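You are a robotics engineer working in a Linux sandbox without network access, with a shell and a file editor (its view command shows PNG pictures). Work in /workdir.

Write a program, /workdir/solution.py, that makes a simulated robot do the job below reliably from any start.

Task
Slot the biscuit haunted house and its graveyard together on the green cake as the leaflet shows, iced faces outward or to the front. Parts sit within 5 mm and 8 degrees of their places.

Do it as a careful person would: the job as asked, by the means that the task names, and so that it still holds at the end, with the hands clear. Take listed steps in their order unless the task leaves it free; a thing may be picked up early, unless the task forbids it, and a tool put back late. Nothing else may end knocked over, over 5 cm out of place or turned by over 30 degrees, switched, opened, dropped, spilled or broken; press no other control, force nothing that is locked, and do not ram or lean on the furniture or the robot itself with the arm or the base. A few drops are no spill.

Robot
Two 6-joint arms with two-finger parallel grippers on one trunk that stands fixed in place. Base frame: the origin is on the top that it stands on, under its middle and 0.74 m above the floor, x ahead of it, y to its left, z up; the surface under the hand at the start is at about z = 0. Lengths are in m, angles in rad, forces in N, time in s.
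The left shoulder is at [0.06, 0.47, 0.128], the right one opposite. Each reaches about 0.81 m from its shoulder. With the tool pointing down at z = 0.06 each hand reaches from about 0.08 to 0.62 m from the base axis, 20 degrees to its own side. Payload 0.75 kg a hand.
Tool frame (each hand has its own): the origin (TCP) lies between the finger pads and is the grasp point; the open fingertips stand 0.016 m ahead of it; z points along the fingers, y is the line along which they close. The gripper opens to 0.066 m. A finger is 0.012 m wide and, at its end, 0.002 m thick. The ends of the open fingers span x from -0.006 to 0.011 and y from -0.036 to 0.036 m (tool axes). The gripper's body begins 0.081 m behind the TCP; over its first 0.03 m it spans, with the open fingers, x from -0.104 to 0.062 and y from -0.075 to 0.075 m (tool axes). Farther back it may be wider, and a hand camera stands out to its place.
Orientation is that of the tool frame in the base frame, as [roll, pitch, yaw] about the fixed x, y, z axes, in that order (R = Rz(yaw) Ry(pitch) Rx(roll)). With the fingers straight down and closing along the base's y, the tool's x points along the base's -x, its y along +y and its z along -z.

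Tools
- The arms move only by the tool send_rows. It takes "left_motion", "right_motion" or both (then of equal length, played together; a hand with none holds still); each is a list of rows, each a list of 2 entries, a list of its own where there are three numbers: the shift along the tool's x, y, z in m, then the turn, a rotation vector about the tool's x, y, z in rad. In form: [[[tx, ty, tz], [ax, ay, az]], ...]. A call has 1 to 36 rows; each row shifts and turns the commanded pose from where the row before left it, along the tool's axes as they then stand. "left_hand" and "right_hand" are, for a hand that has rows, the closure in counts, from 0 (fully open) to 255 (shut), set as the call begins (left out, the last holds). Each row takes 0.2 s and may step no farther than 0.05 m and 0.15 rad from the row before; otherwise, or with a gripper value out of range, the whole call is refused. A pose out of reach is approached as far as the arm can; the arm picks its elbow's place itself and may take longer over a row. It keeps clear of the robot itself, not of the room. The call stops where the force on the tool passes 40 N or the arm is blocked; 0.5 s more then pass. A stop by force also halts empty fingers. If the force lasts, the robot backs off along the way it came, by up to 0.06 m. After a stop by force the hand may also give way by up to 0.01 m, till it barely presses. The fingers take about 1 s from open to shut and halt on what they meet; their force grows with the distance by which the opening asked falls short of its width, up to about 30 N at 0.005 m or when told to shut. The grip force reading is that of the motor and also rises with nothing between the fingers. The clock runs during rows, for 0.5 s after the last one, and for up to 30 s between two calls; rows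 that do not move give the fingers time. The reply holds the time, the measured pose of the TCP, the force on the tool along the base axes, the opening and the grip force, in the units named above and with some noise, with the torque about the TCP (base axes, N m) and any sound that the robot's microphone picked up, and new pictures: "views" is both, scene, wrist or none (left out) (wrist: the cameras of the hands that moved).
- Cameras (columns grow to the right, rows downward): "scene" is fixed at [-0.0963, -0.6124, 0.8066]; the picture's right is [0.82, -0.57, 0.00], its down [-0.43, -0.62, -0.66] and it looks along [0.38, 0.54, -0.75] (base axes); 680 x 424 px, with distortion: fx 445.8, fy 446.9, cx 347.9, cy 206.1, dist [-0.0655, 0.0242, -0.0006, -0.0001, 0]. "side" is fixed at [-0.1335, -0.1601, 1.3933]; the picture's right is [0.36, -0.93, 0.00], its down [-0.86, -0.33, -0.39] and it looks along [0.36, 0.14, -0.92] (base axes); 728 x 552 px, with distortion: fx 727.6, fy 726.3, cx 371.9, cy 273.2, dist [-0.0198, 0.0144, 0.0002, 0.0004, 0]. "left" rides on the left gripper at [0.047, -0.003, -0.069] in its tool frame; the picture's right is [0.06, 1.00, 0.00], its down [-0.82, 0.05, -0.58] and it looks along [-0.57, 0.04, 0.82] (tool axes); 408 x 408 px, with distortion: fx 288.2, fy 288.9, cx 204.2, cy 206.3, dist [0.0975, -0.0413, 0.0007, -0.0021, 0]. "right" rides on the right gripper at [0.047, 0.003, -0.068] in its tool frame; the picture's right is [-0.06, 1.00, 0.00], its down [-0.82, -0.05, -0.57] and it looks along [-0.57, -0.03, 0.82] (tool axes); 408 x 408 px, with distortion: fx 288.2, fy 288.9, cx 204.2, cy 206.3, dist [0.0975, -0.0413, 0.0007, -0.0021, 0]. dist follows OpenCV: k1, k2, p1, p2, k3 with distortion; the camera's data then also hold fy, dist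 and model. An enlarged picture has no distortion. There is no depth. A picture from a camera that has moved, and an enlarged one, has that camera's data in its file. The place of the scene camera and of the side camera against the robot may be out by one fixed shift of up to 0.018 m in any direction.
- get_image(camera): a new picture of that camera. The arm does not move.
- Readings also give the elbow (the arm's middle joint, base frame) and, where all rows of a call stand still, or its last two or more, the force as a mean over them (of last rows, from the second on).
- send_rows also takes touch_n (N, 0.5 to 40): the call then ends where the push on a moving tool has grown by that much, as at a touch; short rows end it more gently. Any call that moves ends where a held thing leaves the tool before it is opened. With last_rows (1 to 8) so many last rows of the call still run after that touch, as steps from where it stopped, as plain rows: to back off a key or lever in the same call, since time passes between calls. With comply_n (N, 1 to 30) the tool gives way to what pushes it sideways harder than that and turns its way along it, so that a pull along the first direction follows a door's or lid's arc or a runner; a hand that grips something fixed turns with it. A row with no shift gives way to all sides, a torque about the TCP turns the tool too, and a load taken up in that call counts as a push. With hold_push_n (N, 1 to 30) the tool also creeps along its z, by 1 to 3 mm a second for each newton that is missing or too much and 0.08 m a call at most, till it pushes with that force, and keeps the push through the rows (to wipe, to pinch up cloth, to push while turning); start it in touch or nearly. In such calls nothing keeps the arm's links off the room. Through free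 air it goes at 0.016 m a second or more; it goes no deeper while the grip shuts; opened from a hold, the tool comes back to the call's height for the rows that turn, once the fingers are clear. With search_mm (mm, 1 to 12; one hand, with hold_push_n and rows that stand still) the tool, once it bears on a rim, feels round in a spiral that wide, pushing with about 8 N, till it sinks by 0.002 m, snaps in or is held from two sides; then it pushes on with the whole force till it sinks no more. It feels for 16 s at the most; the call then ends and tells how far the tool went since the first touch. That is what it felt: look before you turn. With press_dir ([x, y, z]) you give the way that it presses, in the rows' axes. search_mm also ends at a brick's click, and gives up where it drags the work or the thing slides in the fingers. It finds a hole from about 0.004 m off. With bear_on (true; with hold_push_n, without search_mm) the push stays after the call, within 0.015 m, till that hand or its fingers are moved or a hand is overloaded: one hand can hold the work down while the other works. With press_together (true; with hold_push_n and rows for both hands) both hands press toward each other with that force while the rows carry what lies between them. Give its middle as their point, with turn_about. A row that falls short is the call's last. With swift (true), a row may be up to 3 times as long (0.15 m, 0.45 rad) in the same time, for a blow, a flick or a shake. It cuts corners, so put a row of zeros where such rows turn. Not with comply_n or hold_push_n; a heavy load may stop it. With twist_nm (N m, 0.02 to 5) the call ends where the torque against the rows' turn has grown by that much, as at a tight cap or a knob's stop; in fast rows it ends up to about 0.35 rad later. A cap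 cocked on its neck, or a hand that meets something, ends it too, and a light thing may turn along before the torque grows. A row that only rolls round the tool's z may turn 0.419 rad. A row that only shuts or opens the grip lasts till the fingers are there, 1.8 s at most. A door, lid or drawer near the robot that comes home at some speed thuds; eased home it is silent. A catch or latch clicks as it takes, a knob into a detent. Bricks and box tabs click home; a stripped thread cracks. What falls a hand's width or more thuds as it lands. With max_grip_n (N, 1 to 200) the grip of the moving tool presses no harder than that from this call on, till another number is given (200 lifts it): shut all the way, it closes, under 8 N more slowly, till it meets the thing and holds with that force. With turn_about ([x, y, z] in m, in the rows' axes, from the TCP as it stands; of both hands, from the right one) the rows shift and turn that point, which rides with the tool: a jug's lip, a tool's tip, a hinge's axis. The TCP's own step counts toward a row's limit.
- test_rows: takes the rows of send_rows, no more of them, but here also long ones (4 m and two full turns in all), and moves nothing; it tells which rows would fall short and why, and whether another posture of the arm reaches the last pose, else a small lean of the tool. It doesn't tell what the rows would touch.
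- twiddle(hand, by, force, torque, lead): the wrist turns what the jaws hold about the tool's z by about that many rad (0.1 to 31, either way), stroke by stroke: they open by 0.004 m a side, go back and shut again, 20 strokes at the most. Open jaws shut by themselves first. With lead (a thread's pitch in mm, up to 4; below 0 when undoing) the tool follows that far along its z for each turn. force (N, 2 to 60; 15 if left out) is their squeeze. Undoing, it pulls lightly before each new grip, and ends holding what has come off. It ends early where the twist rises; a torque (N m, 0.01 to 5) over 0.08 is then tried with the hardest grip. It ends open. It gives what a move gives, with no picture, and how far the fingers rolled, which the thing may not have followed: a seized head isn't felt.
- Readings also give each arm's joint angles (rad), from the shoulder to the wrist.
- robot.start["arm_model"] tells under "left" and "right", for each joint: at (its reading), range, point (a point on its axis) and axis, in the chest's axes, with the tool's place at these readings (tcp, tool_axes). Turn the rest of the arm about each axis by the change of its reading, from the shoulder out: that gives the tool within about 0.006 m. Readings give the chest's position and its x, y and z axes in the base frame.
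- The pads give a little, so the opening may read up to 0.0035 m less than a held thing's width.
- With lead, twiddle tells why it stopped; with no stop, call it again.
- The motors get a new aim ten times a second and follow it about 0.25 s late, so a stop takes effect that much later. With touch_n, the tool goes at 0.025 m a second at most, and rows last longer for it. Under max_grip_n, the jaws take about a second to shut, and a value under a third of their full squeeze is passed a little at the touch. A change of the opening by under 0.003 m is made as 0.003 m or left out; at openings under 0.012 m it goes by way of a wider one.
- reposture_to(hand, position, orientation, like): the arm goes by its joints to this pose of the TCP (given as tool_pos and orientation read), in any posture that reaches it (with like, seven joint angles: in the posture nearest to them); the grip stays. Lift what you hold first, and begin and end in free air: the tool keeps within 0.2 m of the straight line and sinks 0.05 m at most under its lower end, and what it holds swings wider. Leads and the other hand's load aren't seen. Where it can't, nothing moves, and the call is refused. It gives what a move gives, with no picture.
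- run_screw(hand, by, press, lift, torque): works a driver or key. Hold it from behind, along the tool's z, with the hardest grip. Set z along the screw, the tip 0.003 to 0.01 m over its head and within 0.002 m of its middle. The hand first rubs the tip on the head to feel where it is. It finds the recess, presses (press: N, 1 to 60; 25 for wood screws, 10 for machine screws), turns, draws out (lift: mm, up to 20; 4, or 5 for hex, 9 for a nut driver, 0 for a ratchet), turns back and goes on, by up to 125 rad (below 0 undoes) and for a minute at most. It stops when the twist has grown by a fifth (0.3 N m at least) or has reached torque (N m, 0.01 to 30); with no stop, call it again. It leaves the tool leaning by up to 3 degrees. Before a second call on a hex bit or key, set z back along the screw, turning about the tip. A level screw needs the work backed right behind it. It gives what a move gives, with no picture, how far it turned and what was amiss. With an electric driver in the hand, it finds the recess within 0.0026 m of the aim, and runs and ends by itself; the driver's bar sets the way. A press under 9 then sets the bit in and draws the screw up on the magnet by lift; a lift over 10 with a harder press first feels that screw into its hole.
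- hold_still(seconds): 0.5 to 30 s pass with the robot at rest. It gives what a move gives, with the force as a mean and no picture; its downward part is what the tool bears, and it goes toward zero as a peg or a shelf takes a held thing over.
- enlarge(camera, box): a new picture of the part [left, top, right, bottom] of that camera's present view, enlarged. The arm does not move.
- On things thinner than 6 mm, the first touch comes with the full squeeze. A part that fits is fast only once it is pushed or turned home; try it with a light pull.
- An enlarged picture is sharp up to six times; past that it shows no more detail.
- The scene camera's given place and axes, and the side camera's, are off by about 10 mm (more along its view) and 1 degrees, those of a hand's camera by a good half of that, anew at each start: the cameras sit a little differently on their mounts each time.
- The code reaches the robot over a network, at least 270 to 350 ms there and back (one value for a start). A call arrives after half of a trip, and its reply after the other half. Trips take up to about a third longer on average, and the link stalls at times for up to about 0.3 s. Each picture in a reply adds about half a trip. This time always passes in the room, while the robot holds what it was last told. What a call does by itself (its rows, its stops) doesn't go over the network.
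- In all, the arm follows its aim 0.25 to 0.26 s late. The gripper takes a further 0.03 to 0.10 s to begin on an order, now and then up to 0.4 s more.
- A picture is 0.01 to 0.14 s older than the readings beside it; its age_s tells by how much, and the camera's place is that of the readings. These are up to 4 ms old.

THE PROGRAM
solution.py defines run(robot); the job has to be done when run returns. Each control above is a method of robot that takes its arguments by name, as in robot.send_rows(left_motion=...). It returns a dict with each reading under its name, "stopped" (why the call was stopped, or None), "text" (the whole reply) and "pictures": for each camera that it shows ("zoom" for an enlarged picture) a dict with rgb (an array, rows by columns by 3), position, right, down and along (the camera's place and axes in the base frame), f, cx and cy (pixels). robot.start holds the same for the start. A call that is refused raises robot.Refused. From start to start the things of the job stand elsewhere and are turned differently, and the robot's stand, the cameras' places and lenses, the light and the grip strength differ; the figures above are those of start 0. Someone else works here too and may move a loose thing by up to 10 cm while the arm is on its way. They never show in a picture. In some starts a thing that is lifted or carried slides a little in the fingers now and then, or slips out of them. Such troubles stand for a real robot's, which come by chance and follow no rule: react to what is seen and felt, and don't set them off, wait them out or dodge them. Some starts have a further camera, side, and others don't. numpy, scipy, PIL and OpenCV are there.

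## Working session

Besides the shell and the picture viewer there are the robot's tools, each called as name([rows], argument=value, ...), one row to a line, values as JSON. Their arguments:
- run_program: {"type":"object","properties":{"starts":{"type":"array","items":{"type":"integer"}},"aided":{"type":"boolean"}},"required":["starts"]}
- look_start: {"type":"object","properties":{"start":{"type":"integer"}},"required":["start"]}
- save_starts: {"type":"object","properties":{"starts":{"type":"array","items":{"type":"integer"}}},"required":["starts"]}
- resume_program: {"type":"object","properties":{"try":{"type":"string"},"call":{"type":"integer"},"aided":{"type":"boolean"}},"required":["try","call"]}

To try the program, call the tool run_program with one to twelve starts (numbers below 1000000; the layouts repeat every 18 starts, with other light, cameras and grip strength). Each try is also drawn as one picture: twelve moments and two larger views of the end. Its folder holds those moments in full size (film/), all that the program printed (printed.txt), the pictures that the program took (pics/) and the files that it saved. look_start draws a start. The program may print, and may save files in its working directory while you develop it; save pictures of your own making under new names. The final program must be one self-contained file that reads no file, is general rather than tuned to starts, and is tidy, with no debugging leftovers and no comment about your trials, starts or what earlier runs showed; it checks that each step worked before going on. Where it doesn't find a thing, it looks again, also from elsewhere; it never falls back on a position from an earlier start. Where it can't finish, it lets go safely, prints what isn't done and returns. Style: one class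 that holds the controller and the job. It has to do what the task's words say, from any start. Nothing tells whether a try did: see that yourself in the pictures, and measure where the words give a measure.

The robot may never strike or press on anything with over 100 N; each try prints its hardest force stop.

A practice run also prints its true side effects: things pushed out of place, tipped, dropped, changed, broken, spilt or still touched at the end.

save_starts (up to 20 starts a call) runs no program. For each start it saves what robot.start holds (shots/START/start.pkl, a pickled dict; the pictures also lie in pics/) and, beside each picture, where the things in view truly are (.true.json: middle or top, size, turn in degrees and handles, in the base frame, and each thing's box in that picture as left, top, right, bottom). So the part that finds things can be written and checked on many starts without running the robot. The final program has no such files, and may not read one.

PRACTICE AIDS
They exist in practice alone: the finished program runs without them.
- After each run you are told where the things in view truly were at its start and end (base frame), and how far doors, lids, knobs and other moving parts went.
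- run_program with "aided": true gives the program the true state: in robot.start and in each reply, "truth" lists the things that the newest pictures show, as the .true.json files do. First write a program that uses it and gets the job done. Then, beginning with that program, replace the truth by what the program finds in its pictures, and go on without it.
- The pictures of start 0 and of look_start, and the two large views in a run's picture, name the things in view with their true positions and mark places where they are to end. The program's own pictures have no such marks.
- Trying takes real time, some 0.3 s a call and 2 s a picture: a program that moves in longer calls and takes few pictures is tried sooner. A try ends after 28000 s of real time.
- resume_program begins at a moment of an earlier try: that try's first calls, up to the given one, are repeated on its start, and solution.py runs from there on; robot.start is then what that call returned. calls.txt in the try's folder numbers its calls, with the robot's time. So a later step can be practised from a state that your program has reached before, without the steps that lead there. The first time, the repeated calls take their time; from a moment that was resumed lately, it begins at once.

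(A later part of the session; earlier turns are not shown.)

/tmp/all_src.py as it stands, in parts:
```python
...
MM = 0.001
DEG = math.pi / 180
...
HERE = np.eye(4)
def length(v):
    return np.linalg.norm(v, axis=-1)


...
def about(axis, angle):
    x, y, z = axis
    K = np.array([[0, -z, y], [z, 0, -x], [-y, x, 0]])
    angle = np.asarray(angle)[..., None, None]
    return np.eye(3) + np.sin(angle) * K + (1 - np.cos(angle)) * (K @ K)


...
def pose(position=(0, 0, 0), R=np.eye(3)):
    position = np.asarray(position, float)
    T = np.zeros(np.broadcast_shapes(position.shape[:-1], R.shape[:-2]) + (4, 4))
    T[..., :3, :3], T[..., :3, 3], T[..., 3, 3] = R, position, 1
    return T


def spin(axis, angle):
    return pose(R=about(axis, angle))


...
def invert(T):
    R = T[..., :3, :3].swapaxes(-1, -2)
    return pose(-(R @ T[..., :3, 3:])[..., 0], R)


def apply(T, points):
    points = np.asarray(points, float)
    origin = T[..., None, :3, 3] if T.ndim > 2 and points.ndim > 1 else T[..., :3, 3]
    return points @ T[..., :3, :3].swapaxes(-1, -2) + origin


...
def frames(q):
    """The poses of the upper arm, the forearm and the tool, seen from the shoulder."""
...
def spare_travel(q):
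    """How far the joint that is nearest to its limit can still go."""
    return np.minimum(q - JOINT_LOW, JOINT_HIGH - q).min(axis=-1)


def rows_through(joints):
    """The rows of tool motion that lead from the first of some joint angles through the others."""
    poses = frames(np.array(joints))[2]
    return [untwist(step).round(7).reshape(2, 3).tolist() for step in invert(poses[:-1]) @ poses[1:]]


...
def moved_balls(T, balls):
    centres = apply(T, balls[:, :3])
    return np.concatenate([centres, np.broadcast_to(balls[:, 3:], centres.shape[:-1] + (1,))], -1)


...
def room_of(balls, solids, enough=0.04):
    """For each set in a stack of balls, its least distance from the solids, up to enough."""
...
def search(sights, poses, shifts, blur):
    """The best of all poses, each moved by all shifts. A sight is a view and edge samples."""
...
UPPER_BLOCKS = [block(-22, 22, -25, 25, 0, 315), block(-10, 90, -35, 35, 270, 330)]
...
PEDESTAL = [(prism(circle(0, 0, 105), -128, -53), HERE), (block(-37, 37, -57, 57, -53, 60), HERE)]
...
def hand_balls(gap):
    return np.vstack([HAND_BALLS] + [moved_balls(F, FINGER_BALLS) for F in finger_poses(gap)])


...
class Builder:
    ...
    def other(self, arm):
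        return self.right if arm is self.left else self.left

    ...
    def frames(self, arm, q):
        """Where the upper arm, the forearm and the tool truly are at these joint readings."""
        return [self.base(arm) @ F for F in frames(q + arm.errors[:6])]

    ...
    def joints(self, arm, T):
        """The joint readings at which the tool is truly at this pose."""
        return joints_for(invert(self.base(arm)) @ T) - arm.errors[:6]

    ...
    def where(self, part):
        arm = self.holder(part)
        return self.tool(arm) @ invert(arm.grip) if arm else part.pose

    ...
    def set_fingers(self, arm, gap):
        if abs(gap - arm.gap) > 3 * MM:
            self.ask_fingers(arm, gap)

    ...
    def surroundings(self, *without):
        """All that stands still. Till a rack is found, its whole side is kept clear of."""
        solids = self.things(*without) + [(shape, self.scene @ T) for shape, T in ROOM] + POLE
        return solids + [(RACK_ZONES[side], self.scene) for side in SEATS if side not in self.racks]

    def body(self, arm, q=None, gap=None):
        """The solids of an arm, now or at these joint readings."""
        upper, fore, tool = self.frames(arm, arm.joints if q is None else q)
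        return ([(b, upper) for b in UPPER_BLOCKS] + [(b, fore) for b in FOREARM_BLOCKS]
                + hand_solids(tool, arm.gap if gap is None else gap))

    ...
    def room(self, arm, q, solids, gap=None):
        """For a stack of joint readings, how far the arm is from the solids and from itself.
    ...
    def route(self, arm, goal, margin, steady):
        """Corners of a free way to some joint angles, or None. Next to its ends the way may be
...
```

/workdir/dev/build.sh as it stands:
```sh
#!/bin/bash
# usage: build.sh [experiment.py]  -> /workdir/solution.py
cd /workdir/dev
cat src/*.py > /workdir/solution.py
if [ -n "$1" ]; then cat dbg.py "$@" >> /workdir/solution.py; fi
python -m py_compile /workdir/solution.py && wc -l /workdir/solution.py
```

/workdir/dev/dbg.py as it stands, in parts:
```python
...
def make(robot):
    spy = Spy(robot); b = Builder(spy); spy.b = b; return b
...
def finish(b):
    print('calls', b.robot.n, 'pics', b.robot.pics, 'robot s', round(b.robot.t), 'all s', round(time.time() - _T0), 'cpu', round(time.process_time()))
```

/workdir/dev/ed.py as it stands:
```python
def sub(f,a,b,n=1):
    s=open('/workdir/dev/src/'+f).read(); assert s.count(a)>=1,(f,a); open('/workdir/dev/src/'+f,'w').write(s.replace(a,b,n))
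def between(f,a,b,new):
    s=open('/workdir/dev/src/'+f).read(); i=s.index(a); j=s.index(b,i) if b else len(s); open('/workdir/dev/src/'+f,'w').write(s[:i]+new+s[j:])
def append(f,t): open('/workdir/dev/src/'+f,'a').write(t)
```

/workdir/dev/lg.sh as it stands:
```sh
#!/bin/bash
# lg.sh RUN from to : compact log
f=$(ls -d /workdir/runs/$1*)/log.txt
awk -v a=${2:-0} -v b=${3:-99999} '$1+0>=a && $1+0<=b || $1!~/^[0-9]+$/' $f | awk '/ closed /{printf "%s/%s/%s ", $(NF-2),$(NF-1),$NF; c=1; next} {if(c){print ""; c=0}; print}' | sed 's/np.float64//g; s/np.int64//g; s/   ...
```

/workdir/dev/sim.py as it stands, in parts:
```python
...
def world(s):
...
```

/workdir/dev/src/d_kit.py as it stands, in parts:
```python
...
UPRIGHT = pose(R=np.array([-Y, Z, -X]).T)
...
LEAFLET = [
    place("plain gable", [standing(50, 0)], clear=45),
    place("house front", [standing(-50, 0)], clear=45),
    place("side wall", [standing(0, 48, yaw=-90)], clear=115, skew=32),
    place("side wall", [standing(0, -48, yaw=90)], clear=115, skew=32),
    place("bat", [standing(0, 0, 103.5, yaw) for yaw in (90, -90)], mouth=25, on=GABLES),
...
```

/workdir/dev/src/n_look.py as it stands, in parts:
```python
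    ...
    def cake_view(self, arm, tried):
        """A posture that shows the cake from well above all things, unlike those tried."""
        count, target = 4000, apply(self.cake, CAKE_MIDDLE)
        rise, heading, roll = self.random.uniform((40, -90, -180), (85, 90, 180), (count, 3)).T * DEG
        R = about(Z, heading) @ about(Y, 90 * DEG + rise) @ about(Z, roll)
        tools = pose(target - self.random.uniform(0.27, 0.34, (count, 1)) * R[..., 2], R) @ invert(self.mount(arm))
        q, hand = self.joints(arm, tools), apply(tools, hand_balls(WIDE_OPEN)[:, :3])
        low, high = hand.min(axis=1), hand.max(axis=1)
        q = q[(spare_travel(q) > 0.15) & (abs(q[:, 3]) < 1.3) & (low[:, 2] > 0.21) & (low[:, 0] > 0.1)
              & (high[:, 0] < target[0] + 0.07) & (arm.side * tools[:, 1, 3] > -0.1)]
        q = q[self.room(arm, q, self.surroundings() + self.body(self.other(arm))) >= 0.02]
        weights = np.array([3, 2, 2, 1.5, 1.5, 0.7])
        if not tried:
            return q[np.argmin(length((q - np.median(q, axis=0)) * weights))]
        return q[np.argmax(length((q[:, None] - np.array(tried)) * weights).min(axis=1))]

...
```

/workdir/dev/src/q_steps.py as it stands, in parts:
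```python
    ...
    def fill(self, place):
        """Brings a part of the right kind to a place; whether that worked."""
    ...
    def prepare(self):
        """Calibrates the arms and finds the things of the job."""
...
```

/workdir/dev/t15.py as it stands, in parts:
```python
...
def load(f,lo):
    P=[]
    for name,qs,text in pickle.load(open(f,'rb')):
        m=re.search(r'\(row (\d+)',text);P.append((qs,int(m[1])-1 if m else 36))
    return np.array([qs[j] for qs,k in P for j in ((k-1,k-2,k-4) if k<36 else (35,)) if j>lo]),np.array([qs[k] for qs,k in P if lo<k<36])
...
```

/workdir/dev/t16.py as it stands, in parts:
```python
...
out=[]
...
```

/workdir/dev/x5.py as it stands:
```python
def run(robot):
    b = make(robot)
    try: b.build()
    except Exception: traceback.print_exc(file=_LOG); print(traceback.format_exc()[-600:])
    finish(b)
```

```bash
cd /workdir/dev && python - <<'E'
from ed import *
sub('n_look.py','''        q = q[self.room(arm, q, self.surroundings() + self.body(self.other(arm))) >= 0.02]
''','''        q = q[self.room(arm, q, self.surroundings() + self.body(self.other(arm))) > 0.019]
        if not len(q):
            raise RuntimeError(f"the {arm.name} camera cannot get a view")
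''')
E
./build.sh x5.py; cat > t13.py <<'E'
from sim import *
for s in (1,2,8):
    b=world(s); racks=b.racks; b.racks={}
    for arm in b.arms:
        T=pose((0.35, arm.side*0.36, .26), about(Y,165*DEG)); q=b.joints(arm,T)
        print(b.route(arm,q,14*MM,True) is not None); arm.joints=q
    for arm in b.arms:
        tried=[]
        for k in range(8): tried.append(b.cake_view(arm,tried))
        print(s,arm.name,len(tried),[b.route(arm,q,14*MM,True) is not None for q in tried])
E
python t13.py; cat > /workdir/dev/x12.py <<'E'
def run(robot):
    b = make(robot)
    try:
        b.prepare(); b.fill(LEAFLET[0])
    except Exception: traceback.print_exc(file=_LOG); print(traceback.format_exc()[-600:])
    finish(b)
E
```

```text
1920 /workdir/solution.py
True
True
1 left 8 [True, True, True, True, True, True, True, True]
1 right 8 [True, True, True, True, True, True, True, True]
True
True
2 left 8 [True, True, True, True, True, True, True, True]
2 right 8 [True, True, True, True, True, True, True, True]
True
True
8 left 8 [True, True, True, True, True, True, True, True]
8 right 8 [True, True, True, True, True, True, True, True]
```

run_program(starts=[91,92,94,96,97,98])

```text
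start 91: the program ran to its end; ended at 2332 s after 1018 calls; force stops 0; side effects: none; picture: runs/050_start91/film.png
truly, at the start (base frame, m): gingerbread house front middle [0.426, 0.37, 0.078], turned -98.0 degrees; gingerbread side wall middle [0.287, 0.453, 0.047], turned -98.0 degrees; gingerbread side wall middle [0.269, 0.331, 0.047], turned -98.0 degrees; split tree biscuit middle [0.361, 0.44, 0.057], turned -98.0 degrees; pointed tree biscuit middle [0.344, 0.322, 0.055], turned -98.0 degrees; ghost biscuit middle [0.196, 0.311, 0.041], turned -98.0 degrees; gravestone biscuit middle [0.223, 0.497, 0.035], turned -98.0 degrees; gravestone biscuit middle [0.214, 0.436, 0.035], turned -98.0 degrees; gravestone biscuit middle [0.205, 0.374, 0.035], turned -98.0 degrees; plain gingerbread gable middle [0.515, -0.307, 0.078], turned -91.0 degrees; bat biscuit middle [0.35, -0.305, 0.041], turned -91.0 degrees; roof biscuit middle [0.405, -0.306, 0.053], turned -91.0 degrees; roof biscuit middle [0.46, -0.306, 0.053], turned -91.0 degrees; sugar pumpkin middle [0.179, -0.164, 0.023], turned -27.0 degrees; fence biscuit middle [0.295, -0.22, 0.032], turned -91.0 degrees; fence biscuit middle [0.295, -0.313, 0.032], turned -91.0 degrees
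truly, at the end (base frame, m): gingerbread house front middle [0.33, 0.095, 0.078], turned -90.0 degrees; gingerbread side wall middle [0.38, 0.143, 0.047], turned -180.0 degrees; gingerbread side wall middle [0.38, 0.047, 0.047], turned 0.0 degrees; split tree biscuit middle [0.392, -0.05, 0.057], turned -90.0 degrees; pointed tree biscuit middle [0.392, -0.05, 0.071], turned 0.0 degrees; ghost biscuit middle [0.288, 0.15, 0.041], turned -90.0 degrees; gravestone biscuit middle [0.258, -0.045, 0.035], turned -90.0 degrees; gravestone biscuit middle [0.31, -0.012, 0.035], turned -90.0 degrees; gravestone biscuit middle [0.31, -0.072, 0.035], turned -90.0 degrees; plain gingerbread gable middle [0.43, 0.095, 0.078], turned -90.0 degrees; bat biscuit middle [0.38, 0.095, 0.161], turned -180.0 degrees; roof biscuit middle [0.379, 0.055, 0.116], turned 0.0 degrees; roof biscuit middle [0.379, 0.134, 0.116], turned -180.0 degrees; sugar pumpkin middle [0.286, 0.046, 0.029], turned -51.0 degrees; fence biscuit middle [0.246, 0.158, 0.032], turned -90.0 degrees; fence biscuit middle [0.246, 0.032, 0.032], turned -90.0 degrees
The house and its graveyard are built.
calls 1018 pics 167 robot s 1569 all s 1654 cpu 82

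start 92: the program ran to its end; ended at 2207 s after 1013 calls; force stops 0; side effects: none; picture: runs/050_start92/film.png
truly, at the start (base frame, m): gingerbread house front middle [0.415, 0.509, 0.078], turned -95.0 degrees; gingerbread side wall middle [0.271, 0.585, 0.047], turned -95.0 degrees; gingerbread side wall middle [0.26, 0.461, 0.047], turned -95.0 degrees; split tree biscuit middle [0.346, 0.576, 0.057], turned -95.0 degrees; pointed tree biscuit middle [0.335, 0.457, 0.055], turned -95.0 degrees; ghost biscuit middle [0.188, 0.438, 0.041], turned -95.0 degrees; gravestone biscuit middle [0.205, 0.625, 0.035], turned -95.0 degrees; gravestone biscuit middle [0.199, 0.563, 0.035], turned -95.0 degrees; gravestone biscuit middle [0.194, 0.501, 0.035], turned -95.0 degrees; plain gingerbread gable middle [0.341, -0.196, 0.078], turned -87.0 degrees; bat biscuit middle [0.176, -0.204, 0.041], turned -87.0 degrees; roof biscuit middle [0.231, -0.201, 0.053], turned -87.0 degrees; roof biscuit middle [0.286, -0.199, 0.053], turned -87.0 degrees; sugar pumpkin middle [0.552, -0.148, 0.023], turned 56.0 degrees; fence biscuit middle [0.118, -0.121, 0.032], turned -87.0 degrees; fence biscuit middle [0.122, -0.214, 0.032], turned -87.0 degrees
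truly, at the end (base frame, m): gingerbread house front middle [0.28, 0.195, 0.078], turned -90.0 degrees; gingerbread side wall middle [0.33, 0.243, 0.047], turned 180.0 degrees; gingerbread side wall middle [0.33, 0.147, 0.047], turned 0.0 degrees; split tree biscuit middle [0.342, 0.05, 0.057], turned -90.0 degrees; pointed tree biscuit middle [0.342, 0.05, 0.071], turned 180.0 degrees; ghost biscuit middle [0.188, 0.438, 0.041], turned -95.0 degrees; gravestone biscuit middle [0.208, 0.055, 0.035], turned -90.0 degrees; gravestone biscuit middle [0.26, 0.088, 0.035], turned -90.0 degrees; gravestone biscuit middle [0.26, 0.028, 0.035], turned -90.0 degrees; plain gingerbread gable middle [0.38, 0.195, 0.078], turned -90.0 degrees; bat biscuit middle [0.33, 0.195, 0.161], turned 0.0 degrees; roof biscuit middle [0.329, 0.234, 0.116], turned -180.0 degrees; roof biscuit middle [0.329, 0.156, 0.116], turned 0.0 degrees; sugar pumpkin middle [0.236, 0.146, 0.029], turned 17.0 degrees; fence biscuit middle [0.196, 0.258, 0.032], turned -89.0 degrees; fence biscuit middle [0.196, 0.132, 0.032], turned -91.0 degrees
ghost: the left arm cannot reach there
ghost: the left arm cannot reach there
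ghost: the left arm cannot reach there
ghost: the left arm cannot reach there
ghost: the left arm cannot reach there
ghost: the left arm cannot reach there
ghost: the left arm cannot reach there
ghost: the left arm cannot reach there
Not in place: ghost
calls 1013 pics 168 robot s 1544 all s 1646 cpu 101

start 94: the program ran to its end; ended at 2139 s after 961 calls; force stops 0; side effects: none; picture: runs/050_start94/film.png
truly, at the start (base frame, m): gingerbread house front middle [0.44, 0.359, 0.078], turned -90.0 degrees; gingerbread side wall middle [0.29, 0.421, 0.047], turned -90.0 degrees; gingerbread side wall middle [0.29, 0.297, 0.047], turned -90.0 degrees; split tree biscuit middle [0.365, 0.419, 0.057], turned -90.0 degrees; pointed tree biscuit middle [0.365, 0.299, 0.055], turned -90.0 degrees; ghost biscuit middle [0.22, 0.267, 0.041], turned -90.0 degrees; gravestone biscuit middle [0.22, 0.455, 0.035], turned -90.0 degrees; gravestone biscuit middle [0.22, 0.393, 0.035], turned -90.0 degrees; gravestone biscuit middle [0.22, 0.331, 0.035], turned -90.0 degrees; plain gingerbread gable middle [0.45, -0.27, 0.078], turned -90.0 degrees; bat biscuit middle [0.285, -0.27, 0.041], turned -90.0 degrees; roof biscuit middle [0.34, -0.27, 0.053], turned -90.0 degrees; roof biscuit middle [0.395, -0.27, 0.053], turned -90.0 degrees; sugar pumpkin middle [0.225, -0.46, 0.023], turned 39.0 degrees; fence biscuit middle [0.23, -0.185, 0.032], turned -90.0 degrees; fence biscuit middle [0.23, -0.278, 0.032], turned -90.0 degrees
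truly, at the end (base frame, m): gingerbread house front middle [0.33, 0.095, 0.078], turned -90.0 degrees; gingerbread side wall middle [0.38, 0.047, 0.047], turned 0.0 degrees; split tree biscuit middle [0.392, -0.05, 0.057], turned -90.0 degrees; pointed tree biscuit middle [0.392, -0.051, 0.071], turned 0.0 degrees; ghost biscuit middle [0.288, 0.15, 0.041], turned -89.0 degrees; gravestone biscuit middle [0.31, -0.072, 0.035], turned -90.0 degrees; gravestone biscuit middle [0.258, -0.045, 0.035], turned -90.0 degrees; gravestone biscuit middle [0.31, -0.012, 0.035], turned -89.0 degrees; plain gingerbread gable middle [0.43, 0.095, 0.078], turned -90.0 degrees; bat biscuit middle [0.38, 0.095, 0.161], turned 0.0 degrees; roof biscuit middle [0.38, 0.056, 0.116], turned 0.0 degrees; roof biscuit middle [0.379, 0.134, 0.116], turned -180.0 degrees; sugar pumpkin middle [0.286, 0.044, 0.029], turned 116.0 degrees; fence biscuit middle [0.246, 0.158, 0.032], turned -89.0 degrees; fence biscuit middle [0.246, 0.032, 0.032], turned -90.0 degrees; pumpkin handle middle [0.45, -0.51, 0.093], turned 90.0 degrees
gravestone: it does not go in
The house and its graveyard are built.
calls 961 pics 164 robot s 1527 all s 1612 cpu 83

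start 96: the program ran to its end; ended at 2310 s after 1162 calls; force stops 0; side effects: none; picture: runs/050_start96/film.png
truly, at the start (base frame, m): gingerbread house front middle [0.426, 0.371, 0.078], turned -90.0 degrees; gingerbread side wall middle [0.276, 0.431, 0.047], turned -90.0 degrees; gingerbread side wall middle [0.277, 0.307, 0.047], turned -90.0 degrees; split tree biscuit middle [0.351, 0.43, 0.057], turned -90.0 degrees; pointed tree biscuit middle [0.352, 0.31, 0.055], turned -90.0 degrees; ghost biscuit middle [0.207, 0.277, 0.041], turned -90.0 degrees; gravestone biscuit middle [0.205, 0.465, 0.035], turned -90.0 degrees; gravestone biscuit middle [0.206, 0.403, 0.035], turned -90.0 degrees; gravestone biscuit middle [0.206, 0.341, 0.035], turned -90.0 degrees; plain gingerbread gable middle [0.45, -0.27, 0.078], turned -90.0 degrees; bat biscuit middle [0.285, -0.27, 0.041], turned -90.0 degrees; roof biscuit middle [0.34, -0.27, 0.053], turned -90.0 degrees; roof biscuit middle [0.395, -0.27, 0.053], turned -90.0 degrees; sugar pumpkin middle [0.252, -0.434, 0.023], turned 173.0 degrees; fence biscuit middle [0.23, -0.185, 0.032], turned -90.0 degrees; fence biscuit middle [0.23, -0.278, 0.032], turned -90.0 degrees
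truly, at the end (base frame, m): gingerbread house front middle [0.33, 0.095, 0.078], turned -90.0 degrees; gingerbread side wall middle [0.275, 0.432, 0.047], turned -90.0 degrees; gingerbread side wall middle [0.38, 0.143, 0.047], turned -180.0 degrees; split tree biscuit middle [0.392, -0.05, 0.057], turned -90.0 degrees; pointed tree biscuit middle [0.392, -0.051, 0.071], turned 0.0 degrees; ghost biscuit middle [0.288, 0.15, 0.041], turned -89.0 degrees; gravestone biscuit middle [0.258, -0.045, 0.035], turned -90.0 degrees; gravestone biscuit middle [0.31, -0.072, 0.035], turned -90.0 degrees; gravestone biscuit middle [0.31, -0.012, 0.035], turned -90.0 degrees; plain gingerbread gable middle [0.43, 0.095, 0.078], turned -90.0 degrees; bat biscuit middle [0.38, 0.095, 0.161], turned 0.0 degrees; roof biscuit middle [0.379, 0.135, 0.116], turned 180.0 degrees; roof biscuit middle [0.379, 0.056, 0.116], turned 0.0 degrees; sugar pumpkin middle [0.286, 0.044, 0.029], turned -84.0 degrees; fence biscuit middle [0.246, 0.158, 0.032], turned -90.0 degrees; fence biscuit middle [0.246, 0.032, 0.032], turned -90.0 degrees
side wall: the fingers did not close on it
side wall: the fingers did not close on it
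side wall: the fingers did not close on it
side wall: the fingers did not close on it
side wall: the fingers did not close on it
side wall: the fingers did not close on it
side wall: the fingers did not close on it
side wall: the fingers did not close on it
Not in place: side wall
calls 1162 pics 165 robot s 1578 all s 1658 cpu 79

start 97: the program ran to its end; ended at 2846 s after 1233 calls; force stops 0; side effects: none; picture: runs/050_start97/film.png
truly, at the start (base frame, m): gingerbread house front middle [0.427, 0.371, 0.078], turned -84.0 degrees; gingerbread side wall middle [0.272, 0.417, 0.047], turned -84.0 degrees; gingerbread side wall middle [0.284, 0.294, 0.047], turned -84.0 degrees; split tree biscuit middle [0.347, 0.423, 0.057], turned -84.0 degrees; pointed tree biscuit middle [0.359, 0.303, 0.055], turned -84.0 degrees; ghost biscuit middle [0.218, 0.257, 0.041], turned -84.0 degrees; gravestone biscuit middle [0.199, 0.444, 0.035], turned -84.0 degrees; gravestone biscuit middle [0.205, 0.382, 0.035], turned -84.0 degrees; gravestone biscuit middle [0.211, 0.321, 0.035], turned -84.0 degrees; plain gingerbread gable middle [0.515, -0.356, 0.078], turned -91.0 degrees; bat biscuit middle [0.35, -0.353, 0.041], turned -91.0 degrees; roof biscuit middle [0.405, -0.354, 0.053], turned -91.0 degrees; roof biscuit middle [0.46, -0.355, 0.053], turned -91.0 degrees; sugar pumpkin middle [0.052, -0.099, 0.023], turned 41.0 degrees; fence biscuit middle [0.297, -0.267, 0.032], turned -91.0 degrees; fence biscuit middle [0.295, -0.36, 0.032], turned -91.0 degrees
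truly, at the end (base frame, m): gingerbread house front middle [0.33, 0.045, 0.078], turned -90.0 degrees; gingerbread side wall middle [0.38, 0.093, 0.047], turned -180.0 degrees; gingerbread side wall middle [0.38, -0.003, 0.047], turned 0.0 degrees; split tree biscuit middle [0.392, -0.1, 0.057], turned -90.0 degrees; pointed tree biscuit middle [0.392, -0.099, 0.071], turned -179.0 degrees; ghost biscuit middle [0.288, 0.1, 0.041], turned -89.0 degrees; gravestone biscuit middle [0.258, -0.095, 0.035], turned -90.0 degrees; gravestone biscuit middle [0.31, -0.062, 0.035], turned -90.0 degrees; gravestone biscuit middle [0.31, -0.122, 0.035], turned -89.0 degrees; plain gingerbread gable middle [0.43, 0.045, 0.078], turned -90.0 degrees; bat biscuit middle [0.38, 0.045, 0.161], turned 0.0 degrees; roof biscuit middle [0.38, 0.084, 0.116], turned 180.0 degrees; roof biscuit middle [0.38, 0.006, 0.116], turned 0.0 degrees; sugar pumpkin middle [0.286, -0.004, 0.029], turned -20.0 degrees; fence biscuit middle [0.246, 0.108, 0.032], turned -90.0 degrees; fence biscuit middle [0.246, -0.018, 0.032], turned -91.0 degrees
side wall: it has shifted in the fingers
gravestone: no grip takes it there
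gravestone: no grip takes it there
gravestone: no grip takes it there
gravestone: it has shifted in the fingers
gravestone: no grip takes it there
gravestone: the left arm cannot reach there
gravestone: the left arm cannot reach there
gravestone: the left arm cannot reach there
The house and its graveyard are built.
calls 1233 pics 184 robot s 1966 all s 2099 cpu 128

start 98: the program ran to its end; ended at 2271 s after 1018 calls; force stops 0; side effects: none; picture: runs/050_start98/film.png
truly, at the start (base frame, m): gingerbread house front middle [0.442, 0.475, 0.078], turned -93.0 degrees; gingerbread side wall middle [0.295, 0.544, 0.047], turned -93.0 degrees; gingerbread side wall middle [0.289, 0.42, 0.047], turned -93.0 degrees; split tree biscuit middle [0.37, 0.538, 0.057], turned -93.0 degrees; pointed tree biscuit middle [0.364, 0.418, 0.055], turned -93.0 degrees; ghost biscuit middle [0.218, 0.393, 0.041], turned -93.0 degrees; gravestone biscuit middle [0.227, 0.581, 0.035], turned -93.0 degrees; gravestone biscuit middle [0.224, 0.519, 0.035], turned -93.0 degrees; gravestone biscuit middle [0.221, 0.457, 0.035], turned -93.0 degrees; plain gingerbread gable middle [0.382, -0.164, 0.078], turned -76.0 degrees; bat biscuit middle [0.222, -0.205, 0.041], turned -76.0 degrees; roof biscuit middle [0.275, -0.192, 0.053], turned -76.0 degrees; roof biscuit middle [0.329, -0.178, 0.053], turned -76.0 degrees; sugar pumpkin middle [0.241, -0.376, 0.018], turned 147.0 degrees; fence biscuit middle [0.148, -0.137, 0.032], turned -76.0 degrees; fence biscuit middle [0.171, -0.227, 0.032], turned -76.0 degrees
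truly, at the end (base frame, m): gingerbread house front middle [0.33, 0.195, 0.078], turned -90.0 degrees; gingerbread side wall middle [0.38, 0.147, 0.047], turned 0.0 degrees; split tree biscuit middle [0.392, 0.05, 0.057], turned -90.0 degrees; pointed tree biscuit middle [0.391, 0.05, 0.071], turned 0.0 degrees; ghost biscuit middle [0.288, 0.25, 0.041], turned -91.0 degrees; gravestone biscuit middle [0.31, 0.088, 0.035], turned -91.0 degrees; gravestone biscuit middle [0.31, 0.028, 0.035], turned -91.0 degrees; gravestone biscuit middle [0.258, 0.055, 0.035], turned -89.0 degrees; plain gingerbread gable middle [0.43, 0.195, 0.078], turned -90.0 degrees; bat biscuit middle [0.38, 0.195, 0.161], turned 0.0 degrees; roof biscuit middle [0.381, 0.234, 0.116], turned -180.0 degrees; roof biscuit middle [0.38, 0.156, 0.116], turned 0.0 degrees; sugar pumpkin middle [0.286, 0.145, 0.029], turned 35.0 degrees; fence biscuit middle [0.246, 0.258, 0.032], turned -90.0 degrees; fence biscuit middle [0.246, 0.132, 0.032], turned -90.0 degrees; pumpkin handle middle [0.45, -0.41, 0.093], turned 90.0 degrees
side wall: it does not go in
The house and its graveyard are built.
calls 1018 pics 175 robot s 1635 all s 1723 cpu 86
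```

```bash
cd /workdir/dev && ./lg.sh 050_start92 | grep -A26 "===== ghost" | cut -c1-290; echo; ./lg.sh 050_start96 | grep -v "travel\|vantage\|true up" | grep -B9 -m2 "did not close" | cut -c1-260
```

```text
872 ===== ghost
872 plan ghost 5.4 left [-8.89 48.64 0. ] [ 0.77 -0.64 0. ]
873 travel right [[257, 80, 120], [350, -360, 260]]
876 travel left [[182, 490, 115], [191, 492, 81]]
879 rack left 0.71 74 [ 0.78 -0.41 0. 0. 0. -4.8 ]
879 fit ghost [(0.79)] 55 [-0.55 0. -0.13 0.38 -0.83 0.05]
880 barred left [ 0.83 -0.09 2.6 -0.57 1.41 -0.34] left hand would fall short: row 1 (row 1: the arm would meet the robot's body; short by 0.012 m and 0.0 rad; another posture of the arm reaches the last pose)
880 TROUBLE ghost the left arm cannot reach there
880 plan ghost 5.658 left [-9.71 46.66 0. ] [ 0.83 -0.56 0. ]
880 travel left [[204, 498, 100], [210, 495, 93], [192, 491, 82]]
884 rack left 0.79 76 [-0.92 -2.73 0. 0. 0. 9.58]
884 fit ghost [(0.84)] 56 [-0.79 0. 0.02 -0.08 0.25 0.06]
885 barred left [ 0.85 -0.03 2.6 -0.61 1.45 2.83] left hand would fall short: row 1 (row 1: the arm would meet the robot's body; short by 0.018 m and 0.017 rad; another posture of the arm reaches the last pose)
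885 TROUBLE ghost the left arm cannot reach there
885 plan ghost 5.832 left [-5.88 46.59 0. ] [ 0.89 -0.45 0. ]
885 travel left [[207, 494, 70], [191, 489, 79]]
888 rack left 0.84 75 [ 1.38 -3.33 0. 0. 0. -17.55]
888 fit ghost [(0.88)] 56 [-0.14 -0.01 -0.34 0.45 -0.24 -0.01]
889 barred left [ 0.87 0.09 2.58 -0.62 1.5 2.91] left hand would fall short: row 1, 2 (row 1: the arm would meet the robot's body; short by 0.015 m and 0.017 rad; another posture of the arm reaches the last pose)
889 TROUBLE ghost the left arm cannot reach there
889 plan ghost 6.099 left [-10.81 45. 0. ] [ 0.71 -0.7 0. ]
889 travel left [[192, 489, 82]]
893 rack left 0.7 72 [-1.12 -0.13 0. 0. 0. 11.76]
893 fit ghost [(0.8)] 55 [ 0.46 0.05 0.33 -0.14 0.09 -0.07]
894 barred left [ 0.78 -0.17 2.64 -0.57 1.35 -0.41] left hand would fall short: row 1 (row 1: the arm would meet the robot's body; short by 0.018 m and 0.017 rad; another posture of the arm reaches the last pose)
894 TROUBLE ghost the left arm cannot reach there
894 plan ghost 6.004 left [-9.56 48.7 0. ] [ 0.92 -0.4 0. ]

297 fit side wall [(0.89)] 140 [-0.25 0.02 0.35 -0.13 0.07 -0.08]
297 PLACED side wall 0.888 [-0.25 0.02 0.35 -0.13 0.07 -0.08]
297 ===== side wall
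297 plan side wall 0.339 left [-0.59 70.07 0. ] [ 0.07 -1. 0. ]
301 rack left 0.89 272 [0.18 0.61 0. 0. 0. 4.28]
301 fit side wall [(0.83)] 70 [-0. 0.02 0.01 0.06 0.15 -0. ]
302 settled left 0 [-0.41 1.56 -0.32 -2.17 -9.37 -1.71]
305 settled left 1 [-0.43 0.1 0.31 1.55 -1.01 -4.61]
10.7/6.3/2.0 10.4/7.0/0.1 10.7/5.6/0.0 10.4/4.8/0.1 
320 TROUBLE side wall the fingers did not close on it
323 plan side wall 0.311 left [ 1.45 66.53 0. ] [ 0.13 -0.99 0. ]
327 rack left 0.81 280 [-0.03 -0.7 0. 0. 0. -3.52]
327 fit side wall [(0.57), (0.63)] 70 [-0. -0.09 0.07 0.93 -0.24 0.04]
329 settled left 1 [ 0.12 1.37 -1.03 -6.96 2.61 2.7 ]
333 settled left 2 [-0.1 0.55 -0.02 -7.15 -1.79 0.27]
10.7/5.6/0.0 10.4/5.6/0.1 
341 TROUBLE side wall the fingers did not close on it
```

```bash
cd /workdir/dev && cat > t14.py <<'E'
from sim import *
import re
b=world(2); arm=b.left
def parts(arm,q,gap=22*MM):
    upper,fore,tool=b.frames(arm,q); balls=hand_balls(gap)
    m=moved_balls(spin(Z,-q[:,0])@pose(-arm.shoulder)@tool,balls)
    return np.c_[room_of(m,PEDESTAL[:1]),room_of(m,PEDESTAL[1:]),room_of(moved_balls(invert(upper)@tool,balls),[(x,HERE) for x in UPPER_BLOCKS],0.04)]*1e3
if __name__=='__main__':
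  for r in ('050_start92','050_start97'):
    for l in open(f'/workdir/runs/{r}/log.txt'):
        m=re.search(r'barred (\w+) \[([^\]]*)\].*\((row.*?)(; another|\))',l)
        if m:
            q=np.array(m[2].split(),float)[None]; a=b.left if m[1]=='left' else b.right
            print(r[-2:],l.split()[0],q[0],parts(a,q)[0].round(0),(b.tool(a,q)[0,:3,3]*1e3).round(),m[3][7:90])
E
python t14.py; ./lg.sh 050_start97 | grep "plan\|choose\|TROUB\|=====" | grep -A40 -m1 "===== gravestone" | cut -c1-130 | head -34
```

```text
92 880 [ 0.83 -0.09  2.6  -0.57  1.41 -0.34] [ 5. 39. 40.] [202. 468.  66.] the arm would meet the robot's body; short by 0.012 m and 0.0 rad
92 885 [ 0.85 -0.03  2.6  -0.61  1.45  2.83] [ 5. 37. 40.] [204. 462.  69.] the arm would meet the robot's body; short by 0.018 m and 0.017 rad
92 889 [ 0.87  0.09  2.58 -0.62  1.5   2.91] [-5. 40. 40.] [203. 460.  68.] the arm would meet the robot's body; short by 0.015 m and 0.017 rad
92 894 [ 0.78 -0.17  2.64 -0.57  1.35 -0.41] [ 1. 28. 40.] [200. 461.  63.] the arm would meet the robot's body; short by 0.018 m and 0.017 rad
92 899 [ 0.89  0.13  2.56 -0.61  1.53  2.92] [-5. 40. 40.] [202. 464.  69.] the arm would meet the robot's body; short by 0.019 m and 0.017 rad
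92 902 [ 0.86  0.03  2.58 -0.6   1.49  2.87] [ 3. 40. 40.] [202. 463.  70.] the arm would meet the robot's body; short by 0.009 m and 0.0 rad
92 906 [ 0.81 -0.12  2.62 -0.59  1.41  2.77] [ 3. 32. 40.] [202. 460.  69.] the arm would meet the robot's body; short by 0.014 m and 0.0 rad
92 910 [ 0.86 -0.    2.61 -0.61  1.44  2.85] [-0. 35. 40.] [201. 460.  65.] the arm would meet the robot's body; short by 0.017 m and 0.017 rad
97 947 [ 0.29 -0.59  2.72 -0.34  1.08  1.93] [ 1.  9. 27.] [200. 450.  60.] the arm would meet the robot's body; short by 0.004 m and 0.0 rad
97 956 [ 0.15 -0.63  2.74 -0.25  1.01  1.75] [ 1. 10. 28.] [201. 449.  56.] the arm would meet the robot's body; short by 0.008 m and 0.0 rad
766 ===== gravestone
766 choose [[6.3, 8.6, 5.8], [11.5, 0.5, 0.8], [0.7, 0.2, 0.2]]
766 plan gravestone inf
766 TROUBLE gravestone no grip takes it there
766 choose [[5.9, 9.2, 8.4], [11.6, 0.6, 0.5], [0.8, 0.2, 0.2]]
766 plan gravestone inf
766 TROUBLE gravestone no grip takes it there
766 choose [[6.2, 9.0, 7.2], [11.6, 0.6, 0.4], [0.7, 0.2, 0.2]]
766 plan gravestone inf
766 TROUBLE gravestone no grip takes it there
766 choose [[inf, 6.6, 8.8], [11.5, 0.5, 0.6], [0.6, 0.2, 0.2]]
766 plan gravestone 6.038 left [ 4.12 51.73 0. ] [ 0.15 -0.99 0. ]
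794 TROUBLE gravestone it has shifted in the fingers
794 plan gravestone inf
794 TROUBLE gravestone no grip takes it there
794 plan gravestone 16.486 left handover [ 0.94 52.08 0.38] [ 0.13 -0.99 0.04]
825 plan gravestone 12.425 right handover [ 1.54 24.48 0. ] [-0.98 0.18 0. ]
858 plan gravestone 1.985 left [ 8.42 49.93 0. ] [ 0.18 -0.98 0. ]
895 ===== gravestone
895 choose [[11.5, 0.6], [0.9, 0.2]]
895 plan gravestone 0.543 left [-1.97 44.82 0. ] [ 0.44 -0.9 0. ]
938 ===== gravestone
938 plan gravestone 0.977 left [-2.09 38.75 0. ] [ 0.26 -0.96 0. ]
947 TROUBLE gravestone the left arm cannot reach there
947 plan gravestone 1.261 left [-3.41 39.42 0. ] [ 0.21 -0.98 0. ]
951 TROUBLE gravestone the left arm cannot reach there
952 plan gravestone 1.942 left [-1.3 33.86 0. ] [ 0.17 -0.98 0. ]
956 TROUBLE gravestone the left arm cannot reach there
956 plan gravestone 2.321 left [ 3.03 46.72 0. ] [ 0.26 -0.97 0. ]
1010 ===== pumpkin
1010 plan pumpkin 1.832 right [-0.72 25.16 -0.63] [-0.24 -0.95 -0.21]
1054 ===== ghost
1054 plan ghost 2.669 left [-8.53 46.41 0. ] [ 0.89 -0.46 0. ]
1103 ===== fence
```

```bash
cd /workdir/dev && cat x11.py; ls -t *.py | head -12; ls /workdir/runs/04[678]*
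```

```text
def rows_to(b, arm, qs):
    poses = frames(np.array([arm.joints] + list(qs)))[2]
    return [untwist(step).round(7).reshape(2, 3).tolist() for step in invert(poses[:-1]) @ poses[1:]]
def run(robot):
    b = make(robot); arm = b.left; b.set_fingers(arm, .022); out = []
    for foot, yaw in (((129, -29), -14), ((126, 38), 3), ((129, -24), 3), ((136, -28), -6), ((144, -7), 1)):
        T = flat_pose(*(arm.shoulder[:2] + np.array(foot) * MM), .006, yaw * DEG) @ UPRIGHT
        for sign in (1, -1):
            line = ''
            for a in range(-90, 91, 10):
                z = np.array([math.sin(a * DEG), -math.cos(a * DEG), 0]); y = sign * Z
                G = pose(np.array([0, 48, 0]) * MM, np.array([np.cross(y, z), y, z]).T) @ pose(-PINCH)
                q0, q1 = b.joints(arm, shifted(T @ G, .08 * X)), b.joints(arm, T @ G)
                if spare_travel(q1) < 0: line += '   J'; continue
                qs = list(np.linspace(arm.joints, q0, 17)[1:]) + [b.joints(arm, shifted(T @ G, d * X)) for d in np.arange(.032, -.0061, -.002)]
                try: text = robot.test_rows(left_motion=rows_to(b, arm, qs))['text']
                except Exception: line += '   E'; continue
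                m = re.search(r'\(row (\d+)', text); line += '%4s' % ('ok' if not m else 32 - 2 * (int(m[1]) - 17) if int(m[1]) > 16 else 'X')
                out.append(('left', np.array(qs), text))
            print(foot, '%2d' % sign, line)
    pickle.dump(out, open('probe.pkl', 'wb'))
t14.py
x12.py
t13.py
t12.py
t15.py
x11.py
t16.py
x5.py
lib.py
t11.py
sp.py
x10.py
/workdir/runs/046_start9:
calls.txt
film
film.png
keep.pkl
log.txt
pics
printed.txt
solution.py

/workdir/runs/047_start9:
calls.txt
film
film.png
keep.pkl
log.txt
pics
printed.txt
probe.pkl
solution.py

/workdir/runs/048_start9:
calls.txt
film
film.png
keep.pkl
log.txt
pics
printed.txt
probe.pkl
solution.py
```

```bash
cd /workdir/dev && cat > x13.py <<'E'
def run(robot):
    b = make(robot); arm = b.left; b.set_fingers(arm, .022); out = []; rng = np.random.default_rng(5); t0 = time.time()
    while len(out) < 1300 and time.time() - t0 < 1200:
        az, z = rng.uniform(-75, 50) * DEG, rng.uniform(0.045, 0.11)
        if rng.random() < 0.6:
            a = rng.uniform(-80, 80) * DEG; zz = np.array([math.sin(a), -math.cos(a), 0]); y = rng.choice([-1, 1]) * Z
            R = about(Z, rng.uniform(-18, 18) * DEG) @ UPRIGHT[:3, :3] @ np.array([np.cross(y, zz), y, zz]).T
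        else:
            h = rng.uniform(-math.pi, math.pi); R = about(about(Z, h) @ X, rng.uniform(0, 70) * DEG) @ about(Y, math.pi) @ about(Z, rng.uniform(-math.pi, math.pi))
        radii = np.arange(0.21, 0.095, -0.0045)
        T = pose(np.c_[arm.shoulder[0] + radii * math.cos(az), arm.shoulder[1] + radii * math.sin(az), z + 0 * radii], R)
        q = b.joints(arm, T); ok = np.cumprod((spare_travel(q) > 0.02) & (abs(np.diff(q, axis=0, prepend=q[:1])).max(axis=1) < 0.3)).astype(bool)
        q = q[ok]
        if len(q) < 12: continue
        qs = list(np.linspace(arm.joints, q[0], 11)[:-1]) + list(q)
        try: text = robot.test_rows(left_motion=rows_through(qs))['text']
        except Exception: continue
        out.append((np.array(qs[1:]), text))
    pickle.dump(out, open('probe.pkl', 'wb')); print(len(out), time.time() - t0)
E
./build.sh x13.py; cat t16.py | head -40
```

```text
1934 /workdir/solution.py
from sim import *
out=[]
for s in range(18):
    b=world(s);L=[p for p in b.parts if p.kind in('gravestone','ghost')];R=[p for p in b.parts if p.kind=='fence']
    print(s,'yaw',round(yaw_of(b.racks['left'])/DEG),[tuple(((p.pose[:2,3]-b.left.shoulder[:2])*1e3).round().astype(int).tolist()) for p in L],[tuple(((p.pose[:2,3]-b.right.shoulder[:2])*1e3).round().astype(int).tolist()) for p in R],b.left.shoulder)
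```

run_program(starts=[2])

```text
start 2: the program ran to its end; ended at 468 s after 1301 calls; force stops 0; side effects: none; picture: runs/051_start2/film.png
truly, at the start (base frame, m): gingerbread house front middle [0.415, 0.509, 0.078], turned -95.0 degrees; gingerbread side wall middle [0.271, 0.585, 0.047], turned -95.0 degrees; gingerbread side wall middle [0.26, 0.461, 0.047], turned -95.0 degrees; split tree biscuit middle [0.346, 0.576, 0.057], turned -95.0 degrees; pointed tree biscuit middle [0.335, 0.457, 0.055], turned -95.0 degrees; ghost biscuit middle [0.188, 0.438, 0.041], turned -95.0 degrees; gravestone biscuit middle [0.205, 0.625, 0.035], turned -95.0 degrees; gravestone biscuit middle [0.199, 0.563, 0.035], turned -95.0 degrees; gravestone biscuit middle [0.194, 0.501, 0.035], turned -95.0 degrees; plain gingerbread gable middle [0.341, -0.196, 0.078], turned -87.0 degrees; bat biscuit middle [0.176, -0.204, 0.041], turned -87.0 degrees; roof biscuit middle [0.231, -0.201, 0.053], turned -87.0 degrees; roof biscuit middle [0.286, -0.199, 0.053], turned -87.0 degrees; sugar pumpkin middle [0.552, -0.148, 0.023], turned 56.0 degrees; fence biscuit middle [0.118, -0.121, 0.032], turned -87.0 degrees; fence biscuit middle [0.122, -0.214, 0.032], turned -87.0 degrees
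truly, at the end (base frame, m): gingerbread house front middle [0.415, 0.509, 0.078], turned -95.0 degrees; gingerbread side wall middle [0.271, 0.585, 0.047], turned -95.0 degrees; gingerbread side wall middle [0.26, 0.461, 0.047], turned -95.0 degrees; split tree biscuit middle [0.346, 0.576, 0.057], turned -95.0 degrees; pointed tree biscuit middle [0.335, 0.457, 0.055], turned -95.0 degrees; ghost biscuit middle [0.188, 0.438, 0.041], turned -95.0 degrees; gravestone biscuit middle [0.205, 0.625, 0.035], turned -95.0 degrees; gravestone biscuit middle [0.199, 0.563, 0.035], turned -95.0 degrees; gravestone biscuit middle [0.194, 0.501, 0.035], turned -95.0 degrees; plain gingerbread gable middle [0.341, -0.196, 0.078], turned -87.0 degrees; bat biscuit middle [0.176, -0.204, 0.041], turned -87.0 degrees; roof biscuit middle [0.231, -0.201, 0.053], turned -87.0 degrees; roof biscuit middle [0.286, -0.199, 0.053], turned -87.0 degrees; sugar pumpkin middle [0.552, -0.148, 0.023], turned 56.0 degrees; fence biscuit middle [0.118, -0.121, 0.032], turned -87.0 degrees; fence biscuit middle [0.122, -0.214, 0.032], turned -87.0 degrees
1300 418.3400583267212
```

```bash
cd /workdir/dev && ./build.sh x5.py && cat > t17.py <<'E'
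from t14 import *
from collections import Counter
D=pickle.load(open('/workdir/runs/051_start2/probe.pkl','rb'))
print(Counter(re.sub(r'[\d.,]+( [\d,]+)*','#',t)[:110] for q,t in D).most_common(6))
B=[];OK=[]
for q,t in D:
    m=re.search(r'\(row (\d+): ([^;]*)',t)
    if not m: OK.append(q[-1]); continue
    k=int(m[1])
    if k>10 and 'body' in m[2]: B.append((q[k-2]+q[k-1])/2)
B=np.array(B);OK=np.array(OK);print(len(B),len(OK)); np.savez('bound.npz',B=B,OK=OK)
P=parts(arm,B); d=P.min(axis=1)
for k in range(3): print(k,(P.argmin(axis=1)==k).sum(),np.percentile(d[P.argmin(axis=1)==k],[0,5,25,50,75,95,100]).round())
print('ok',np.percentile(parts(arm,OK).min(axis=1),[0,5,25,50]) if len(OK) else '')
for lo in np.arange(-1.6,1.6,.4):
    m=(B[:,0]>lo)&(B[:,0]<lo+.4)&(P.argmin(axis=1)==0)
    if m.any(): print(round(lo,1),m.sum(),np.percentile(d[m],[0,10,50,90,100]).round())
E
python t17.py
```

```text
1920 /workdir/solution.py
[("left hand would fall short: row # (row #: the arm would meet the robot's body; short by # m and # rad; no clea", 1191), ('every row is in reach', 109)]
1124 109
0 805 [-13.  -5.   1.   5.   8.  12.  15.]
1 319 [-37. -29. -17.  -8.  -1.   6.  12.]Traceback (most recent call last):
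  File "/workdir/dev/t17.py", line 13, in <module>
    for k in range(3): print(k,(P.argmin(axis=1)==k).sum(),np.percentile(d[P.argmin(axis=1)==k],[0,5,25,50,75,95,100]).round())
                                                           ~~~~~~~~~~~~~^^^^^^^^^^^^^^^^^^^^^^^^^^^^^^^^^^^^^^^^^^^^^^
    return _quantile_unchecked(
        a, q, axis, out, overwrite_input, method, keepdims, weights)
    return _ureduce(a,
                    func=_quantile_ureduce_func,
    ...<5 lines>...
                    overwrite_input=overwrite_input,
                    method=method)
    r = func(a, **kwargs)
    result = _quantile(arr,
                       quantiles=q,
    ...<2 lines>...
                       out=out,
                       weights=wgt)
    slices_having_nans = np.isnan(arr[-1, ...])
                                  ~~~^^^^^^^^^
IndexError: index -1 is out of bounds for axis 0 with size 0
```

```bash
cd /workdir/dev && cat > t18.py <<'E'
from t14 import *
from scipy.optimize import least_squares
B=np.load('bound.npz')['B']
tool=pose(-arm.shoulder)@b.tool(arm,B); waist=spin(Z,-B[:,0])@tool
def rbox(p,hx,hy,r,top,cx=0):
    d=np.stack([abs(p[...,0]-cx)-hx+r,abs(p[...,1])-hy+r],-1); s=length(np.maximum(d,0))+np.minimum(d.max(-1),0)-r
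    z=p[...,2]-top; return np.where((s>0)&(z>0),np.hypot(s,z),np.maximum(s,z))
def boxpts(x0,x1,y0,y1,z0,z1,n=(3,9,3)):
    g=np.stack(np.meshgrid(np.linspace(x0,x1,n[0]),np.linspace(y0,y1,n[1]),np.linspace(z0,z1,n[2]),indexing='ij'),-1)
    e=sum((np.indices(n)[k]==0)|(np.indices(n)[k]==n[k]-1) for k in range(3))>=2
    return g[e]
names='hx hy r top sx sy sr stop rx0 rx1 ry rz0 rz1 cx1 cy cz0 cz1 jx0 jy jz0 jz1 m'.split()
x0=np.array([105,105,60,-53,37,57,15,60, -22,23,76,-101,-70, 65,12,-93,-70, -112,28,-140,-92, 8.])
def dist(x,detail=False):
    v=dict(zip(names,x)); 
    G=[boxpts(v['rx0'],v['rx1'],-v['ry'],v['ry'],v['rz0'],v['rz1'],(4,15,3)),boxpts(22,v['cx1'],-v['cy'],v['cy'],v['cz0'],v['cz1'],(4,3,3)),boxpts(v['jx0'],-39,-v['jy'],v['jy'],v['jz0'],v['jz1'],(6,5,5)),
       boxpts(-39,33,-32,32,-230,-84,(3,3,8)),boxpts(-26,28,-37,37,-72,-26,(3,3,4)),boxpts(-4,13,-19,19,0,17,(2,2,2))]
    out=[]
    for g in G:
        out.append(rbox(apply(tool,g*MM)*1e3,v['hx'],v['hy'],v['r'],v['top']).min(1)); out.append(rbox(apply(waist,g*MM)*1e3,v['sx'],v['sy'],v['sr'],v['stop']).min(1))
    out=np.array(out).T-v['m']
    return out if detail else out.min(1)
if __name__=='__main__':
  for r0 in (20,100):
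    x=x0.copy();x[2]=r0
    f=least_squares(lambda x:np.r_[dist(x),(x-x0)/15],x,loss='soft_l1',f_scale=2,diff_step=2e-3,max_nfev=40)
    d=dist(f.x,True);print(dict(zip(names,f.x.round().astype(int).tolist())));print(np.percentile(d.min(1),[0,1,5,25,50,75,95,99,100]).round(1),np.bincount(d.argmin(1),minlength=12))
E
time python t18.py
```

```text
{'hx': 154, 'hy': 144, 'r': 119, 'top': 8, 'sx': 73, 'sy': 103, 'sr': 75, 'stop': 85, 'rx0': -19, 'rx1': 21, 'ry': 77, 'rz0': -94, 'rz1': -73, 'cx1': 67, 'cy': 16, 'cz0': -80, 'cz1': -80, 'jx0': -107, 'jy': 26, 'jz0': -149, 'jz1': -84, 'm': -52}
[-13.6  -8.   -5.5  -2.4  -0.1   2.5   7.   11.   16.1] [ 76  36  29   4  31  25   7   4 379   0 533   0]
{'hx': 138, 'hy': 128, 'r': 103, 'top': -8, 'sx': 82, 'sy': 48, 'sr': 15, 'stop': 56, 'rx0': -19, 'rx1': 20, 'ry': 78, 'rz0': -103, 'rz1': -74, 'cx1': 59, 'cy': 15, 'cz0': -87, 'cz1': -73, 'jx0': -108, 'jy': 26, 'jz0': -128, 'jz1': -85, 'm': -36}
[-14.6  -7.8  -5.7  -2.3   0.    2.5   7.1  11.2  16.5] [ 72  51  28   9  33  25   6   2 377   0 521   0]
real	1m18.728s
user	1m11.120s
sys	0m7.549s
```

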